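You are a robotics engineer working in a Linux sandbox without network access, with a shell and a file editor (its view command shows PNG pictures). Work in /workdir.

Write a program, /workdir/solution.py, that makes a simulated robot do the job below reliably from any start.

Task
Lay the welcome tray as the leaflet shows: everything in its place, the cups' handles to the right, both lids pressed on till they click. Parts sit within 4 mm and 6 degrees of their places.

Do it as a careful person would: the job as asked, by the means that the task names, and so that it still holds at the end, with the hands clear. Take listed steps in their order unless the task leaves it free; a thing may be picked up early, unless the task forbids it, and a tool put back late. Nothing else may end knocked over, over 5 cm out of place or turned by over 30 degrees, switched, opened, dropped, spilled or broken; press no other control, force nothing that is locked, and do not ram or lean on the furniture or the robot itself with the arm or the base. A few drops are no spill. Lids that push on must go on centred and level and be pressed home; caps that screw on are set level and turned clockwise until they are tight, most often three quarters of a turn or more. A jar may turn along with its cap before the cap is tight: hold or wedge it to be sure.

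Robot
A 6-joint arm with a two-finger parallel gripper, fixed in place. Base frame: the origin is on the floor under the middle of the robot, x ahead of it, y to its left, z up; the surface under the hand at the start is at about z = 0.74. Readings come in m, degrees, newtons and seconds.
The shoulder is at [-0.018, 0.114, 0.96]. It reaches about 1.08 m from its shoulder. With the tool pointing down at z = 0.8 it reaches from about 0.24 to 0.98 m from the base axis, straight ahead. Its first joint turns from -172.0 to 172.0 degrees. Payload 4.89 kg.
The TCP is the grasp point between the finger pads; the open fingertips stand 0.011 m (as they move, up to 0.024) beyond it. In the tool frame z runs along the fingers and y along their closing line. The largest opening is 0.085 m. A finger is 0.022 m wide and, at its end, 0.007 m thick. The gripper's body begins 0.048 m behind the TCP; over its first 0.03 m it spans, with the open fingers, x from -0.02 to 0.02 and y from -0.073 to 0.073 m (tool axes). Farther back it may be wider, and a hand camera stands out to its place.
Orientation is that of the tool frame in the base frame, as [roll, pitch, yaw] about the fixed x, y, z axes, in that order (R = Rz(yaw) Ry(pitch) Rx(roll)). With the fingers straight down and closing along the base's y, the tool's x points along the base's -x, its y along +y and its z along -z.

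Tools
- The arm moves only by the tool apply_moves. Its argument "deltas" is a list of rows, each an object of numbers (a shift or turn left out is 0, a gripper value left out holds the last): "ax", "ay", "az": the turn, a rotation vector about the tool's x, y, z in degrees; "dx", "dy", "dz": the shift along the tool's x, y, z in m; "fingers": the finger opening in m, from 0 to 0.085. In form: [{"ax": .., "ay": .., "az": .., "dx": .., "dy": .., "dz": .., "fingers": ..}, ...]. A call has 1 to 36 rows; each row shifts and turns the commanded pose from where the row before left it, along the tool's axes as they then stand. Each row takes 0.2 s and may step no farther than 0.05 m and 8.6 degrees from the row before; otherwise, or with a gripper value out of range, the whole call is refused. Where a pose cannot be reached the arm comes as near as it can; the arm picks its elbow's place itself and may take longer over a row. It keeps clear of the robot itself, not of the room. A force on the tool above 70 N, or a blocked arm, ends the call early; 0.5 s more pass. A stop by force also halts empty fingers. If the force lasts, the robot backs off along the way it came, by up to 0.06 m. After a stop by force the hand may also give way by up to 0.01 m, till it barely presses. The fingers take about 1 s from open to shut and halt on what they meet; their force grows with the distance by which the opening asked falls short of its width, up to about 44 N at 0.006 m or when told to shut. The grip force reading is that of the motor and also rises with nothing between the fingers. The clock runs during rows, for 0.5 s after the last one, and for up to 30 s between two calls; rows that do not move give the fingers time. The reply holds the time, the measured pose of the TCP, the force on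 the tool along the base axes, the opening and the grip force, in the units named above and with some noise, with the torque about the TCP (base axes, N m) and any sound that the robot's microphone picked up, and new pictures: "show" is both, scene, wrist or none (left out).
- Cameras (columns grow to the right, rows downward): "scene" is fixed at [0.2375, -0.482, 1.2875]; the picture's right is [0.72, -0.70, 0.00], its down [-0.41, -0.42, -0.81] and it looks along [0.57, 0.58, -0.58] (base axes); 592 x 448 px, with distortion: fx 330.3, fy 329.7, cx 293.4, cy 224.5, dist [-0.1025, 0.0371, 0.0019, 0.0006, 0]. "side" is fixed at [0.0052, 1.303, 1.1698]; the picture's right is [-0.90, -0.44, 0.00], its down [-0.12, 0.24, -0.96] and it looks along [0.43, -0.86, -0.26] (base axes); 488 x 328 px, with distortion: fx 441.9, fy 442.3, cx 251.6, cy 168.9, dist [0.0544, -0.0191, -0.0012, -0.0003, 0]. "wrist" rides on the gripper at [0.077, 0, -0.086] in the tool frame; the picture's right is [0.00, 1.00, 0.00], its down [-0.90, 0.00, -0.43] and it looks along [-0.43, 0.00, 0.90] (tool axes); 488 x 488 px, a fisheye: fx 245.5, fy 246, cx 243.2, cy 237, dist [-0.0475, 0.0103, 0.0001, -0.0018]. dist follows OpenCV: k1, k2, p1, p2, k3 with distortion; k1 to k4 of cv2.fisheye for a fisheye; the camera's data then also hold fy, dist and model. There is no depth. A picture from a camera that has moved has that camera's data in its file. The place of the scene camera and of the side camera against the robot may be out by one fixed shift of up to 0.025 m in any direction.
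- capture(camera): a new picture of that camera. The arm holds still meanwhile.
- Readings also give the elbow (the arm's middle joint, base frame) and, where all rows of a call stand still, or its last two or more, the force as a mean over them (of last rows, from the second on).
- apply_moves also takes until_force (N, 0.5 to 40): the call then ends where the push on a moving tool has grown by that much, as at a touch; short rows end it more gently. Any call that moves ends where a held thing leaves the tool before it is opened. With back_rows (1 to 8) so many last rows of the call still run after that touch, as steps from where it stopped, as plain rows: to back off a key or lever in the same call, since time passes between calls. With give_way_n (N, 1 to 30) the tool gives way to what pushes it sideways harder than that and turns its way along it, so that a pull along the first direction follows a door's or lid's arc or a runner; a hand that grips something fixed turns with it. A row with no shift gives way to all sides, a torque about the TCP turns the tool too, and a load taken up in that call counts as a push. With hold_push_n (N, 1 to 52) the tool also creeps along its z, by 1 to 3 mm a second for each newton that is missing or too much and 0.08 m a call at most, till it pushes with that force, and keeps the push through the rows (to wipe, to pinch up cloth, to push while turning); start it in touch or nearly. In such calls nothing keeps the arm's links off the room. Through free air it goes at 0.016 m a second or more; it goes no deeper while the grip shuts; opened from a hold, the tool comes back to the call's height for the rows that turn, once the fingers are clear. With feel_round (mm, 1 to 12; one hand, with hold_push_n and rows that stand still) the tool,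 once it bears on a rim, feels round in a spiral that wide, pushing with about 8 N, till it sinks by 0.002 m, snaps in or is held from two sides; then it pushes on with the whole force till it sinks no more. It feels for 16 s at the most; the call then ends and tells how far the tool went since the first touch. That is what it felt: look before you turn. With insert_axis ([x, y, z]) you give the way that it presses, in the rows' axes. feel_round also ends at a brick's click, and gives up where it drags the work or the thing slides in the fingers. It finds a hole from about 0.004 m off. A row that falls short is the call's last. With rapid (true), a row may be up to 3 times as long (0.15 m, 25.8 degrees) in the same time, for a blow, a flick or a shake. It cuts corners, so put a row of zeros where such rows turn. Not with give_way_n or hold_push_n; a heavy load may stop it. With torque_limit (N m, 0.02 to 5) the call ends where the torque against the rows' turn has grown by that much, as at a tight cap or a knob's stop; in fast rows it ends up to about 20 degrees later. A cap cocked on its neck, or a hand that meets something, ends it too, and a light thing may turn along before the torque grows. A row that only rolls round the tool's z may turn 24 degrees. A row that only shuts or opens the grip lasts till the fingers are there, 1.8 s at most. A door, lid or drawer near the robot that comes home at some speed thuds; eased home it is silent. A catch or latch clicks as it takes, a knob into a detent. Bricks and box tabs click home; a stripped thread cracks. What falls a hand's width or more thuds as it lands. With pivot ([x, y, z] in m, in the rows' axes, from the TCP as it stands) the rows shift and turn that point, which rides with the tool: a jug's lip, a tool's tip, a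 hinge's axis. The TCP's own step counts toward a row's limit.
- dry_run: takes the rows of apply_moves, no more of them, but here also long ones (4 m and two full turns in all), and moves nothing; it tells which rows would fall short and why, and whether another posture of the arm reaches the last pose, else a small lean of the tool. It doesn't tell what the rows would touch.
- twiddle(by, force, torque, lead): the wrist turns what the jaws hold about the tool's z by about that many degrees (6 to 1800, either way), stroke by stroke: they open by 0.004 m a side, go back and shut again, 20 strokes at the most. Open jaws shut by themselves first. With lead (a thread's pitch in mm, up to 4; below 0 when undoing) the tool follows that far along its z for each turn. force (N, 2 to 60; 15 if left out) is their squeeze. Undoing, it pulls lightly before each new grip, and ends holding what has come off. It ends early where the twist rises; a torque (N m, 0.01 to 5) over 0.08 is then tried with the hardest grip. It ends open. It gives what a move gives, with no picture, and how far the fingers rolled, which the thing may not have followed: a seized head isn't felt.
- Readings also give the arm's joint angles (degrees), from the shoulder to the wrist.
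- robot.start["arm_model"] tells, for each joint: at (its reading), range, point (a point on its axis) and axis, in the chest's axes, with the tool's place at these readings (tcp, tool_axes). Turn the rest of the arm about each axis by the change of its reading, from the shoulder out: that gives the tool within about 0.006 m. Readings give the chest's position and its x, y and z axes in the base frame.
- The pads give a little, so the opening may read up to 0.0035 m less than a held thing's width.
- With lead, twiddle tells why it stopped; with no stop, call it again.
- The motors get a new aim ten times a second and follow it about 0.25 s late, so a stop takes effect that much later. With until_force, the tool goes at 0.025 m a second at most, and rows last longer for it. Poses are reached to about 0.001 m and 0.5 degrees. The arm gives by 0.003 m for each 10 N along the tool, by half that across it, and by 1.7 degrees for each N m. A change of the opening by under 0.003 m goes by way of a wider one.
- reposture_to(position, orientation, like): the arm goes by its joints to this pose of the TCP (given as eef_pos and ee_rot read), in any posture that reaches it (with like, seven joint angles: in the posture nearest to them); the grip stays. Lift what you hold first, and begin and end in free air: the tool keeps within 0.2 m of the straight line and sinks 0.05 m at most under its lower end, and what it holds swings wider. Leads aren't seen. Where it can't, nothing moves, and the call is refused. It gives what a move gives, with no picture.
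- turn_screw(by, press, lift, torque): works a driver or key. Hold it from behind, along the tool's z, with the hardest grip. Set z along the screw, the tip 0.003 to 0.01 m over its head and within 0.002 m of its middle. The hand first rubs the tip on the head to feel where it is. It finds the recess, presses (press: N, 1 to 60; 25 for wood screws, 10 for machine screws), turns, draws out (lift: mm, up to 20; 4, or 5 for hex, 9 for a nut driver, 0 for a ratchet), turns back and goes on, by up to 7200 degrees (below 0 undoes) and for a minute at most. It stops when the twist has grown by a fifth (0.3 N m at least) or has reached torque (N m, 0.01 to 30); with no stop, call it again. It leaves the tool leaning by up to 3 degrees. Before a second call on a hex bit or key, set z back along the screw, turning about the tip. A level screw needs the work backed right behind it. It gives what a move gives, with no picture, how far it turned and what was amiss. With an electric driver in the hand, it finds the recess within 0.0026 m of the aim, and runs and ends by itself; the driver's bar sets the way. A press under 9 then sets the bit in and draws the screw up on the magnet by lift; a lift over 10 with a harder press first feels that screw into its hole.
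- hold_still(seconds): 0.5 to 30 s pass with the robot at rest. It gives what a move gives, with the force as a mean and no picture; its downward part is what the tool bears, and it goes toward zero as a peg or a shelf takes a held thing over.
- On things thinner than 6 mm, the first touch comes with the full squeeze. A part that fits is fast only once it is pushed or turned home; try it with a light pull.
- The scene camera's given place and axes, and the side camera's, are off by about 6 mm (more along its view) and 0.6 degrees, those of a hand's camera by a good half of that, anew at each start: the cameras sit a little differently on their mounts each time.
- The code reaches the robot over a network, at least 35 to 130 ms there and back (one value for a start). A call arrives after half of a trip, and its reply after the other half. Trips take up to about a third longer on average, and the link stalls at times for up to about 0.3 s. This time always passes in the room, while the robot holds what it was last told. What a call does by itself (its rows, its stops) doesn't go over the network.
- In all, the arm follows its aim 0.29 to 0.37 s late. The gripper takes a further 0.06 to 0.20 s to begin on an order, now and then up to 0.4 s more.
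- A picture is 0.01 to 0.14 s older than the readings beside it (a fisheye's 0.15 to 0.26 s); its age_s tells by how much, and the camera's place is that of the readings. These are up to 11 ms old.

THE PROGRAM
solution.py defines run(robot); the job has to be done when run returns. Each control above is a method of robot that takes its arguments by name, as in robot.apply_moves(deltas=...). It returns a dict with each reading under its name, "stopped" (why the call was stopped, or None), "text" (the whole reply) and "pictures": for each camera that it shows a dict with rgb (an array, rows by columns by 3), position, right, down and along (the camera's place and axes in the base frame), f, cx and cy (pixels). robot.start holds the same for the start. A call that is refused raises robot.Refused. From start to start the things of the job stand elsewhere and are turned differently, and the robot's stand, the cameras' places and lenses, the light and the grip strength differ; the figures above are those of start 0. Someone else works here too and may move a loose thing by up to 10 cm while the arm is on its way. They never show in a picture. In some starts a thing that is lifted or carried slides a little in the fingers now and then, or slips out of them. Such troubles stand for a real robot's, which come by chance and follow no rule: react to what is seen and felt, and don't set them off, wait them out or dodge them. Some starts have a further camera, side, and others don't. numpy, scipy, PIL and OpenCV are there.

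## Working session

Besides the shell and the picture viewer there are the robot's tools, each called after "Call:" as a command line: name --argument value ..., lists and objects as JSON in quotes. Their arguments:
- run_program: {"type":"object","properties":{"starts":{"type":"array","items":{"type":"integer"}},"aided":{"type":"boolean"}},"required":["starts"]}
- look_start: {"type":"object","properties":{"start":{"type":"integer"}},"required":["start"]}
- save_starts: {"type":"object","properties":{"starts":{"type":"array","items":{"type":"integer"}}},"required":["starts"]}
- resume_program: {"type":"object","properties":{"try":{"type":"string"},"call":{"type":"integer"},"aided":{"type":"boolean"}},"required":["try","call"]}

Start 0 reads:
clock: 0.0
eef_pos: [0.3788, 0.38, 1.0551]
ee_rot: [-180.0, 0.0, 180.0]
wrist_force: [-0.1, -0.3, 0.0]
wrist_torque: [-0.01, -0.01, 0.0]
opening: 0.0851
grasp_force: 0.0
joint angles: [34.3, -0.6, 0.0, 103.5, 102.9, 90.0, 34.3]
elbow: [0.0542, 0.0034, 1.3853]
chest position: [-0.0001, -0.0002, 0.96]
chest axes: [[1.0, 0.0, 0.0], [0.0, 1.0, 0.0], [0.0, 0.0, 1.0]]
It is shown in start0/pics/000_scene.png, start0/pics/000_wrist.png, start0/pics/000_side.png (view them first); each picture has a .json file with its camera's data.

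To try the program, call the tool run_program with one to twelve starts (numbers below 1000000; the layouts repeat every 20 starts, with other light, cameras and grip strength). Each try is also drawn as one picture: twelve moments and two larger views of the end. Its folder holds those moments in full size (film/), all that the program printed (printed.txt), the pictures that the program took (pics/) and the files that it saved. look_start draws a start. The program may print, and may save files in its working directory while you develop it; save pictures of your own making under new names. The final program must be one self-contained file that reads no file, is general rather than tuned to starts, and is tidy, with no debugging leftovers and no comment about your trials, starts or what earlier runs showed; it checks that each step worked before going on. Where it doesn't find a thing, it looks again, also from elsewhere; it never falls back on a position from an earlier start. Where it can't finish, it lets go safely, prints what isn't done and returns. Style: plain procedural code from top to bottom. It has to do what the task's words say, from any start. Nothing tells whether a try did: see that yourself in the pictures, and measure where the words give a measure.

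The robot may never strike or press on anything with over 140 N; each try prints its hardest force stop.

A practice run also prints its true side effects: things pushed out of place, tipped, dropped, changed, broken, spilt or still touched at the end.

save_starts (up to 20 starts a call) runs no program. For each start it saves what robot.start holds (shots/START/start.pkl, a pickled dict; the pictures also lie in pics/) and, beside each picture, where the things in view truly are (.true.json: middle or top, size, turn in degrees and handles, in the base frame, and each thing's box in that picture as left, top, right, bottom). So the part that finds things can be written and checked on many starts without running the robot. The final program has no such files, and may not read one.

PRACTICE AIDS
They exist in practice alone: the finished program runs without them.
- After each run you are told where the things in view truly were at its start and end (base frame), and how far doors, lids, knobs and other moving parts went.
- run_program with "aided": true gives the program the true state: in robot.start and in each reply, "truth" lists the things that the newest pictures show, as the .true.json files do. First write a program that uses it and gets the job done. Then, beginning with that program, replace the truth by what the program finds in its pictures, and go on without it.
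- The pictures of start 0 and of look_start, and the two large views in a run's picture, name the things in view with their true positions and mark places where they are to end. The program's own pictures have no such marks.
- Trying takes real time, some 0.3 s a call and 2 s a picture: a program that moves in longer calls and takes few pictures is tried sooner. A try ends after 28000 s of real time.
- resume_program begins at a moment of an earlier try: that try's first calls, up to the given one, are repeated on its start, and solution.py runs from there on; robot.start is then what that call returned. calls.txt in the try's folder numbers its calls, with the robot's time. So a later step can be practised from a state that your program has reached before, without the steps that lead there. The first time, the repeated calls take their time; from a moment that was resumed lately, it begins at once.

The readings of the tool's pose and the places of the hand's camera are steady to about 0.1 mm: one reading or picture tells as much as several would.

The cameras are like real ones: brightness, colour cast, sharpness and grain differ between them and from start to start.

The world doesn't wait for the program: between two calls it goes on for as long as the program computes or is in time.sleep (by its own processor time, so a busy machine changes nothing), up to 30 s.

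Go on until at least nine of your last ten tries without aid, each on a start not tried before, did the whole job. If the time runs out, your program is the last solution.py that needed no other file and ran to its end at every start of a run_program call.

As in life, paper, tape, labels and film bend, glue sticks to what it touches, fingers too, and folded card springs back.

```bash
cd /workdir; ls -laR . | head -50; for f in start0/pics/*.json; do echo $f; cat $f; echo; done; nproc; free -g; python3 -c "import cv2, scipy, numpy; print(cv2.__version__, scipy.__version__, numpy.__version__)"; python3 --version; pip list 2>/dev/null
```

```text
.:
total 16
drwxr-xr-x  4 agent agent 4096 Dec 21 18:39 .
drwxr-xr-x 22 root  root  4096 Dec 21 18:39 ..
drwxr-xr-x  2 agent agent 4096 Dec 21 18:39 pics
drwxr-xr-x  3 agent agent 4096 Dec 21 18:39 start0

./pics:
total 8
drwxr-xr-x 2 agent agent 4096 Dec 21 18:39 .
drwxr-xr-x 4 agent agent 4096 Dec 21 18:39 ..

./start0:
total 12
drwxr-xr-x 3 agent agent 4096 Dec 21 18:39 .
drwxr-xr-x 4 agent agent 4096 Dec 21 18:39 ..
drwxr-xr-x 2 agent agent 4096 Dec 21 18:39 pics

./start0/pics:
total 912
drwxr-xr-x 2 agent agent   4096 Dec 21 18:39 .
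drwxr-xr-x 3 agent agent   4096 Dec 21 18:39 ..
-rw-r--r-- 1 agent agent    274 Jan  1  1970 000_scene.json
-rw-r--r-- 1 agent agent 372724 Jan  1  1970 000_scene.png
-rw-r--r-- 1 agent agent    278 Jan  1  1970 000_side.json
-rw-r--r-- 1 agent agent 228739 Jan  1  1970 000_side.png
-rw-r--r-- 1 agent agent    273 Jan  1  1970 000_wrist.json
-rw-r--r-- 1 agent agent 308802 Jan  1  1970 000_wrist.png
start0/pics/000_scene.json
{"position": [0.2375, -0.482, 1.2875], "right": [0.7165, -0.6976, 0.0], "down": [-0.4069, -0.418, -0.8122], "along": [0.5666, 0.582, -0.5834], "f": 330.3, "cx": 293.4, "cy": 224.5, "fy": 329.7, "dist": [-0.1025, 0.0371, 0.0019, 0.0006, 0], "model": "radial", "age_s": 0.022}
start0/pics/000_side.json
{"position": [0.0052, 1.303, 1.1698], "right": [-0.8959, -0.4442, 0.0], "down": [-0.1176, 0.2372, -0.9643], "along": [0.4284, -0.8639, -0.2647], "f": 441.9, "cx": 251.6, "cy": 168.9, "fy": 442.3, "dist": [0.0544, -0.0191, -0.0012, -0.0003, 0], "model": "radial", "age_s": 0.025}
start0/pics/000_wrist.json
{"position": [0.301, 0.3809, 1.1415], "right": [0.0008, 1.0, -0.0003], "down": [0.9022, -0.0006, 0.4312], "along": [0.4312, -0.0007, -0.9022], "f": 245.5, "cx": 243.2, "cy": 237.0, "fy": 246.0, "dist": [-0.0475, 0.0103, 0.0001, -0.0018], "model": "fisheye", "age_s": 0.189}
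2
               total        used        free      shared  buff/cache   available
Mem:               3           0           3           0           0           3
Swap:              0           0           0
4.12.0 1.16.1 2.3.5
Python 3.13.15
```

View /workdir/start0/pics/000_scene.png

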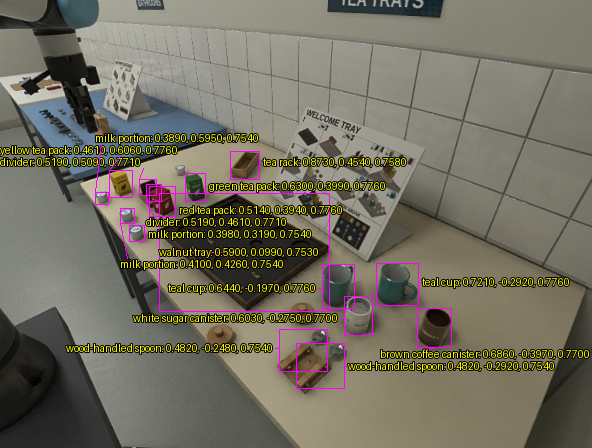

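View /workdir/start0/pics/000_wrist.png

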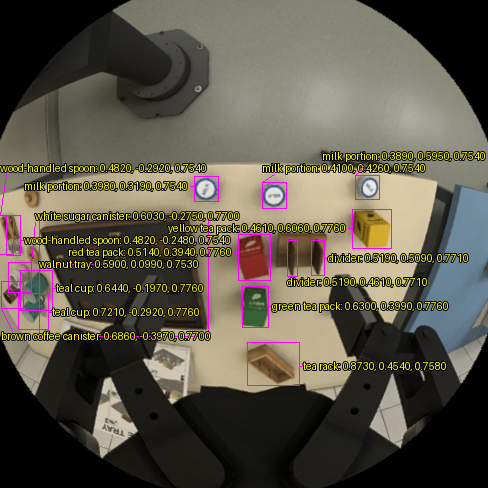

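View /workdir/start0/pics/000_side.png

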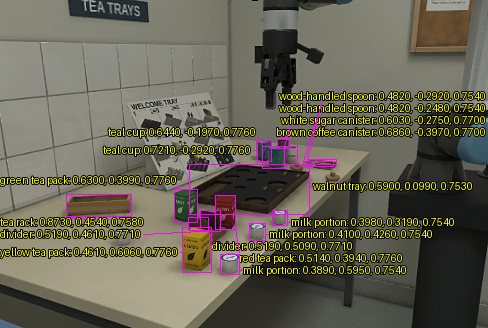

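Call:
save_starts --starts '[0,1,2,3,4,5,6,7,8,9]'

```text
shots/0: start.pkl, pics/000_scene.true.json, pics/000_wrist.true.json, pics/000_side.true.json
shots/1: start.pkl, pics/000_scene.true.json, pics/000_wrist.true.json, pics/000_side.true.json
shots/2: start.pkl, pics/000_scene.true.json, pics/000_wrist.true.json, pics/000_side.true.json
shots/3: start.pkl, pics/000_scene.true.json, pics/000_wrist.true.json, pics/000_side.true.json
shots/4: start.pkl, pics/000_scene.true.json, pics/000_wrist.true.json, pics/000_side.true.json
shots/5: start.pkl, pics/000_scene.true.json, pics/000_wrist.true.json, pics/000_side.true.json
shots/6: start.pkl, pics/000_scene.true.json, pics/000_wrist.true.json, pics/000_side.true.json
shots/7: start.pkl, pics/000_scene.true.json, pics/000_wrist.true.json, pics/000_side.true.json
shots/8: start.pkl, pics/000_scene.true.json, pics/000_wrist.true.json, pics/000_side.true.json
shots/9: start.pkl, pics/000_scene.true.json, pics/000_wrist.true.json, pics/000_side.true.json
```

```bash
cd /workdir; ls -R shots/0; cat shots/0/pics/000_scene.true.json; python3 -c "
import pickle
s=pickle.load(open('shots/0/start.pkl','rb'))
for k,v in s.items():
    if k!='pictures': print(k, repr(v)[:2500])
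for k,v in s['pictures'].items():
    print(k,{a:(b if a!='rgb' else b.shape) for a,b in v.items()})
"
```

```text
shots/0:
pics
start.pkl

shots/0/pics:
000_scene.json
000_scene.png
000_scene.true.json
000_side.json
000_side.png
000_side.true.json
000_wrist.json
000_wrist.png
000_wrist.true.json
{"time_s": 0.0, "things": [{"name": "walnut tray", "centre": [0.59, 0.099, 0.753], "size": [0.38, 0.27, 0.027], "yaw": -87.0, "tilt": 0, "foot_top_z": [0.74, 0.767], "box": [159, 193, 329, 311]}, {"name": "tea rack", "centre": [0.873, 0.454, 0.758], "size": [0.158, 0.058, 0.036], "yaw": -145.0, "tilt": 0, "foot_top_z": [0.74, 0.776], "box": [230, 151, 259, 179]}, {"name": "divider", "centre": [0.519, 0.509, 0.771], "size": [0.004, 0.05, 0.054], "yaw": -90.0, "tilt": 0, "foot_top_z": [0.744, 0.798], "box": [139, 179, 156, 195]}, {"name": "divider", "centre": [0.519, 0.461, 0.771], "size": [0.004, 0.05, 0.054], "yaw": -90.0, "tilt": 0, "foot_top_z": [0.744, 0.798], "box": [146, 184, 161, 201]}, {"name": "red tea pack", "centre": [0.514, 0.394, 0.776], "size": [0.042, 0.042, 0.072], "yaw": -165.0, "tilt": 0, "foot_top_z": [0.74, 0.812], "box": [149, 186, 175, 216]}, {"name": "green tea pack", "centre": [0.63, 0.399, 0.776], "size": [0.042, 0.042, 0.072], "yaw": 171.0, "tilt": 0, "foot_top_z": [0.74, 0.812], "box": [185, 173, 205, 201]}, {"name": "yellow tea pack", "centre": [0.461, 0.606, 0.776], "size": [0.042, 0.042, 0.072], "yaw": -176.0, "tilt": 0, "foot_top_z": [0.74, 0.812], "box": [109, 170, 132, 197]}, {"name": "brown coffee canister", "centre": [0.686, -0.397, 0.77], "size": [0.048, 0.048, 0.06], "yaw": 34.0, "tilt": 0, "foot_top_z": [0.74, 0.8], "box": [417, 308, 451, 347]}, {"name": "white sugar canister", "centre": [0.603, -0.275, 0.77], "size": [0.048, 0.048, 0.06], "yaw":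 -20.0, "tilt": 0, "foot_top_z": [0.74, 0.8], "box": [344, 296, 372, 335]}, {"name": "teal cup", "centre": [0.644, -0.197, 0.776], "size": [0.087, 0.059, 0.072], "yaw": 2.0, "tilt": 0, "foot_top_z": [0.74, 0.812], "box": [322, 264, 354, 308]}, {"name": "wood-handled spoon", "centre": [0.482, -0.248, 0.754], "size": [0.024, 0.114, 0.009], "yaw": -90.0, "tilt": 0, "foot_top_z": [0.75, 0.759], "box": [279, 329, 327, 371]}, {"name": "teal cup", "centre": [0.721, -0.292, 0.776], "size": [0.087, 0.059, 0.072], "yaw": -87.0, "tilt": 0, "foot_top_z": [0.74, 0.812], "box": [376, 263, 418, 305]}, {"name": "wood-handled spoon", "centre": [0.482, -0.292, 0.754], "size": [0.024, 0.114, 0.009], "yaw": -90.0, "tilt": 0, "foot_top_z": [0.75, 0.759], "box": [296, 343, 344, 388]}, {"name": "milk portion", "centre": [0.41, 0.426, 0.754], "size": [0.037, 0.037, 0.028], "yaw": -85.0, "tilt": 0, "foot_top_z": [0.74, 0.768], "box": [120, 208, 134, 223]}, {"name": "milk portion", "centre": [0.398, 0.319, 0.754], "size": [0.037, 0.037, 0.028], "yaw": 155.0, "tilt": 0, "foot_top_z": [0.74, 0.768], "box": [129, 225, 144, 241]}, {"name": "milk portion", "centre": [0.389, 0.595, 0.754], "size": [0.037, 0.037, 0.028], "yaw": 52.0, "tilt": 0, "foot_top_z": [0.74, 0.768], "box": [95, 192, 108, 204]}]}stopped None
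text 'clock: 0.0\neef_pos: [0.3788, 0.38, 1.0551]\nee_rot: [-180.0, 0.0, 180.0]\nwrist_force: [-0.1, -0.3, 0.0]\nwrist_torque: [-0.01, -0.01, 0.0]\nopening: 0.0851\ngrasp_force: 0.0\njoint angles: [34.3, -0.6, 0.0, 103.5, 102.9, 90.0, 34.3]\nelbow: [0.0542, 0.0034, 1.3853]\nchest position: [-0.0001, -0.0002, 0.96]\nchest axes: [[1.0, 0.0, 0.0], [0.0, 1.0, 0.0], [0.0, 0.0, 1.0]]'
clock 0.0
eef_pos [0.3788, 0.38, 1.0551]
ee_rot [-180.0, 0.0, 180.0]
wrist_force [-0.1, -0.3, 0.0]
wrist_torque [-0.01, -0.01, 0.0]
opening 0.0851
grasp_force 0.0
joint angles [34.3, -0.6, 0.0, 103.5, 102.9, 90.0, 34.3]
elbow [0.0542, 0.0034, 1.3853]
chest position [-0.0001, -0.0002, 0.96]
chest axes [[1.0, 0.0, 0.0], [0.0, 1.0, 0.0], [0.0, 0.0, 1.0]]
arm_model {'at': [34.33, -0.6, 0.0, 103.54, 102.93, 90.0, 34.33], 'range': [[-170.0, 170.0], [-95.0, 112.0], [0.0, 0.0], [2.0, 164.0], [-66.0, 273.0], [-170.0, 170.0], [-175.0, 175.0]], 'point': [[0.06, 0.0, 0.0], [-0.0178, 0.114, 0.0], [-0.0178, 0.114, 0.0], [0.0524, 0.0033, 0.425], [0.3678, 0.2187, 0.3372], [0.2962, 0.3236, 0.3372], [0.3788, 0.38, 0.2372]], 'axis': [[0.0, 0.0, 1.0], [-0.564, 0.8258, 0.0], [0.0, 0.0, 0.0], [-0.564, 0.8258, 0.0], [0.564, -0.8258, 0.0], [-0.8258, -0.564, 0.0001], [-0.0001, 0.0, -1.0]], 'slides': [False, False, False, False, False, False, False], 'tcp': [0.3788, 0.38, 0.0952], 'tool_axes': [[-1.0, 0.0, 0.0001], [0.0, 1.0, 0.0], [-0.0001, 0.0, -1.0]]}
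scene {'position': array([ 0.2375, -0.482 ,  1.2875]), 'right': array([ 0.7165, -0.6976,  0.    ]), 'down': array([-0.4069, -0.418 , -0.8122]), 'along': array([ 0.5666,  0.582 , -0.5834]), 'f': 330.3, 'cx': 293.4, 'cy': 224.5, 'fy': 329.7, 'dist': array([-0.1025,  0.0371,  0.0019,  0.0006,  0.    ]), 'model': 'radial', 'age_s': 0.022, 'rgb': (448, 592, 3)}
wrist {'position': array([0.301 , 0.3809, 1.1415]), 'right': array([ 8.e-04,  1.e+00, -3.e-04]), 'down': array([ 9.022e-01, -6.000e-04,  4.312e-01]), 'along': array([ 4.312e-01, -7.000e-04, -9.022e-01]), 'f': 245.5, 'cx': 243.2, 'cy': 237.0, 'fy': 246.0, 'dist': array([-0.0475,  0.0103,  0.0001, -0.0018]), 'model': 'fisheye', 'age_s': 0.189, 'rgb': (488, 488, 3)}
side {'position': array([0.0052, 1.303 , 1.1698]), 'right': array([-0.8959, -0.4442,  0.    ]), 'down': array([-0.1176,  0.2372, -0.9643]), 'along': array([ 0.4284, -0.8639, -0.2647]), 'f': 441.9, 'cx': 251.6, 'cy': 168.9, 'fy': 442.3, 'dist': array([ 0.0544, -0.0191, -0.0012, -0.0003,  0.    ]), 'model': 'radial', 'age_s': 0.025, 'rgb': (328, 488, 3)}
```

Call:
save_starts --starts '[10,11,12,13,14,15,16,17,18,19]'

```text
shots/10: start.pkl, pics/000_scene.true.json, pics/000_wrist.true.json, pics/000_side.true.json
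shots/11: start.pkl, pics/000_scene.true.json, pics/000_wrist.true.json, pics/000_side.true.json
shots/12: start.pkl, pics/000_scene.true.json, pics/000_wrist.true.json, pics/000_side.true.json
shots/13: start.pkl, pics/000_scene.true.json, pics/000_wrist.true.json, pics/000_side.true.json
shots/14: start.pkl, pics/000_scene.true.json, pics/000_wrist.true.json, pics/000_side.true.json
shots/15: start.pkl, pics/000_scene.true.json, pics/000_wrist.true.json, pics/000_side.true.json
shots/16: start.pkl, pics/000_scene.true.json, pics/000_wrist.true.json, pics/000_side.true.json
shots/17: start.pkl, pics/000_scene.true.json, pics/000_wrist.true.json, pics/000_side.true.json
shots/18: start.pkl, pics/000_scene.true.json, pics/000_wrist.true.json, pics/000_side.true.json
shots/19: start.pkl, pics/000_scene.true.json, pics/000_wrist.true.json, pics/000_side.true.json
```

```bash
cd /workdir; mkdir -p v; python3 -c "
import pickle,cv2,numpy as np
ims=[]
for i in range(20):
    s=pickle.load(open(f'shots/{i}/start.pkl','rb'))
    ims.append(s['pictures']['scene']['rgb'][:,:,::-1].copy())
    cv2.putText(ims[-1],str(i),(10,430),0,1,(0,255,255),2)
    print(i,s['eef_pos'],s['ee_rot'],s['chest position'],{k:(v['rgb'].shape,np.round(v['position'],2).tolist(),v['f']) for k,v in s['pictures'].items()})
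print([x.shape for x in ims])
for j in range(0,20,6):
    g=[cv2.resize(x,(592,448)) for x in ims[j:j+6]]
    while len(g)<6: g.append(g[0]*0)
    cv2.imwrite(f'v/sc{j}.png',np.vstack([np.hstack(g[:3]),np.hstack(g[3:])]))
s=pickle.load(open(f'shots/0/start.pkl','rb'))
cv2.imwrite('v/a.png',cv2.resize(s['pictures']['scene']['rgb'][80:420,80:480,::-1],None,fx=4,fy=4,interpolation=cv2.INTER_CUBIC))
"
```

```text
0 [0.3788, 0.38, 1.0551] [-180.0, 0.0, 180.0] [-0.0001, -0.0002, 0.96] {'scene': ((448, 592, 3), [0.24, -0.48, 1.29], 330.3), 'wrist': ((488, 488, 3), [0.3, 0.38, 1.14], 245.5), 'side': ((328, 488, 3), [0.01, 1.3, 1.17], 441.9)}
1 [0.6066, -0.1132, 1.081] [180.0, 0.0, 180.0] [0.0001, -0.0002, 0.9599] {'scene': ((448, 592, 3), [0.07, 0.63, 1.29], 322.9), 'wrist': ((488, 488, 3), [0.53, -0.11, 1.17], 245.5), 'side': ((328, 488, 3), [0.31, 1.01, 1.16], 418.2)}
2 [0.3626, -0.2524, 1.0849] [-180.0, 0.0, -179.9] [-0.0001, -0.0001, 0.96] {'scene': ((448, 592, 3), [0.07, 0.64, 1.29], 317.0), 'wrist': ((488, 488, 3), [0.29, -0.25, 1.17], 245.5), 'side': ((328, 488, 3), [-0.09, 0.86, 1.08], 414.2)}
3 [0.5265, -0.0342, 1.0195] [180.0, 0.0, -179.9] [0.0001, -0.0, 0.9601] {'scene': ((448, 592, 3), [0.42, -0.64, 1.28], 250.9), 'wrist': ((488, 488, 3), [0.45, -0.03, 1.11], 245.5), 'side': ((328, 488, 3), [0.06, 0.56, 1.16], 441.9)}
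4 [0.436, 0.429, 1.0546] [180.0, 0.0, 180.0] [-0.0001, 0.0, 0.9601] {'scene': ((448, 592, 3), [0.08, 0.49, 1.29], 272.3), 'wrist': ((488, 488, 3), [0.36, 0.43, 1.14], 245.5), 'side': ((328, 488, 3), [0.46, 1.14, 1.09], 422.5)}
5 [0.5409, 0.287, 0.9805] [-180.0, 0.1, 180.0] [0.0002, 0.0001, 0.96] {'scene': ((448, 592, 3), [0.41, -0.48, 1.28], 285.8), 'wrist': ((488, 488, 3), [0.47, 0.29, 1.07], 245.5), 'side': ((328, 488, 3), [-0.66, 1.17, 1.61], 441.9)}
6 [0.5622, -0.0437, 1.0693] [180.0, 0.0, 180.0] [-0.0, -0.0001, 0.96] {'scene': ((448, 592, 3), [0.23, 0.63, 1.44], 322.1), 'wrist': ((488, 488, 3), [0.49, -0.04, 1.15], 245.5), 'side': ((328, 488, 3), [0.04, 0.95, 1.28], 350.6)}
7 [0.2661, 0.4674, 1.0679] [180.0, 0.0, -179.9] [0.0002, -0.0, 0.96] {'scene': ((448, 592, 3), [0.4, 0.64, 1.44], 240.7), 'wrist': ((488, 488, 3), [0.19, 0.47, 1.15], 245.5), 'side': ((328, 488, 3), [-0.14, 0.85, 1.19], 360.6)}
8 [0.4081, -0.2256, 1.0053] [-180.0, 0.0, -180.0] [-0.0001, 0.0001, 0.9602] {'scene': ((448, 592, 3), [0.41, 0.49, 1.44], 215.1), 'wrist': ((488, 488, 3), [0.33, -0.23, 1.09], 245.5), 'side': ((328, 488, 3), [-0.09, 0.93, 1.27], 410.7)}
9 [0.5239, -0.2756, 1.0] [180.0, 0.0, 180.0] [0.0, 0.0, 0.9599] {'scene': ((448, 592, 3), [0.41, 0.49, 1.44], 267.5), 'wrist': ((488, 488, 3), [0.45, -0.28, 1.09], 245.5), 'side': ((328, 488, 3), [0.17, 0.88, 1.26], 389.5)}
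10 [0.5552, 0.1957, 1.041] [-180.0, 0.0, 180.0] [-0.0001, -0.0, 0.96] {'scene': ((448, 592, 3), [0.41, -0.49, 1.44], 282.7), 'wrist': ((488, 488, 3), [0.48, 0.19, 1.13], 245.5), 'side': ((328, 488, 3), [0.12, 1.03, 1.34], 406.3)}
11 [0.5074, -0.1552, 1.0817] [180.0, 0.0, 180.0] [0.0, -0.0001, 0.96] {'scene': ((448, 592, 3), [0.06, 0.63, 1.44], 259.0), 'wrist': ((488, 488, 3), [0.43, -0.16, 1.17], 245.5), 'side': ((328, 488, 3), [-0.07, 0.8, 1.33], 370.4)}
12 [0.6228, 0.0313, 0.9964] [-180.0, 0.0, -180.0] [0.0001, 0.0001, 0.9599] {'scene': ((448, 592, 3), [0.07, 0.64, 1.44], 331.7), 'wrist': ((488, 488, 3), [0.55, 0.03, 1.08], 245.5), 'side': ((328, 488, 3), [0.04, 0.89, 1.29], 414.4)}
13 [0.5647, -0.3054, 1.086] [-180.0, 0.0, 180.0] [0.0001, -0.0, 0.96] {'scene': ((448, 592, 3), [0.41, 0.63, 1.28], 215.1), 'wrist': ((488, 488, 3), [0.49, -0.3, 1.17], 245.5), 'side': ((328, 488, 3), [-0.03, 1.27, 1.26], 441.9)}
14 [0.5489, 0.1118, 1.0102] [-180.0, 0.0, -179.9] [0.0, -0.0, 0.9601] {'scene': ((448, 592, 3), [0.24, 0.64, 1.28], 262.6), 'wrist': ((488, 488, 3), [0.47, 0.11, 1.1], 245.5), 'side': ((328, 488, 3), [-0.17, 1.2, 1.37], 441.9)}
15 [0.6247, 0.1437, 1.0593] [180.0, 0.0, 180.0] [-0.0001, -0.0001, 0.9601] {'scene': ((448, 592, 3), [0.41, 0.64, 1.28], 219.7), 'wrist': ((488, 488, 3), [0.55, 0.15, 1.14], 245.5), 'side': ((328, 488, 3), [0.08, 1.01, 1.27], 407.0)}
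16 [0.4949, -0.1212, 1.0823] [180.0, 0.0, -179.9] [-0.0001, -0.0001, 0.9599] {'scene': ((448, 592, 3), [0.07, 0.63, 1.29], 279.6), 'wrist': ((488, 488, 3), [0.42, -0.12, 1.17], 245.5), 'side': ((328, 488, 3), [0.09, 1.01, 1.07], 441.9)}
17 [0.3951, 0.2796, 1.0816] [180.0, 0.0, 180.0] [-0.0, 0.0002, 0.9601] {'scene': ((448, 592, 3), [0.07, 0.49, 1.29], 325.5), 'wrist': ((488, 488, 3), [0.32, 0.28, 1.17], 245.5), 'side': ((328, 488, 3), [-0.19, 0.73, 1.25], 345.4)}
18 [0.5375, 0.1588, 0.9869] [179.8, 0.0, -179.9] [0.0001, -0.0, 0.9601] {'scene': ((448, 592, 3), [0.23, -0.48, 1.29], 336.5), 'wrist': ((488, 488, 3), [0.46, 0.16, 1.07], 245.5), 'side': ((328, 488, 3), [0.22, 0.95, 1.33], 327.2)}
19 [0.5443, -0.0332, 1.02] [180.0, 0.0, 180.0] [-0.0, -0.0001, 0.9599] {'scene': ((448, 592, 3), [0.07, 0.64, 1.29], 329.1), 'wrist': ((488, 488, 3), [0.47, -0.03, 1.11], 245.5), 'side': ((328, 488, 3), [-0.2, 1.14, 1.42], 441.9)}
[(448, 592, 3), (448, 592, 3), (448, 592, 3), (448, 592, 3), (448, 592, 3), (448, 592, 3), (448, 592, 3), (448, 592, 3), (448, 592, 3), (448, 592, 3), (448, 592, 3), (448, 592, 3), (448, 592, 3), (448, 592, 3), (448, 592, 3), (448, 592, 3), (448, 592, 3), (448, 592, 3), (448, 592, 3), (448, 592, 3)]
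```

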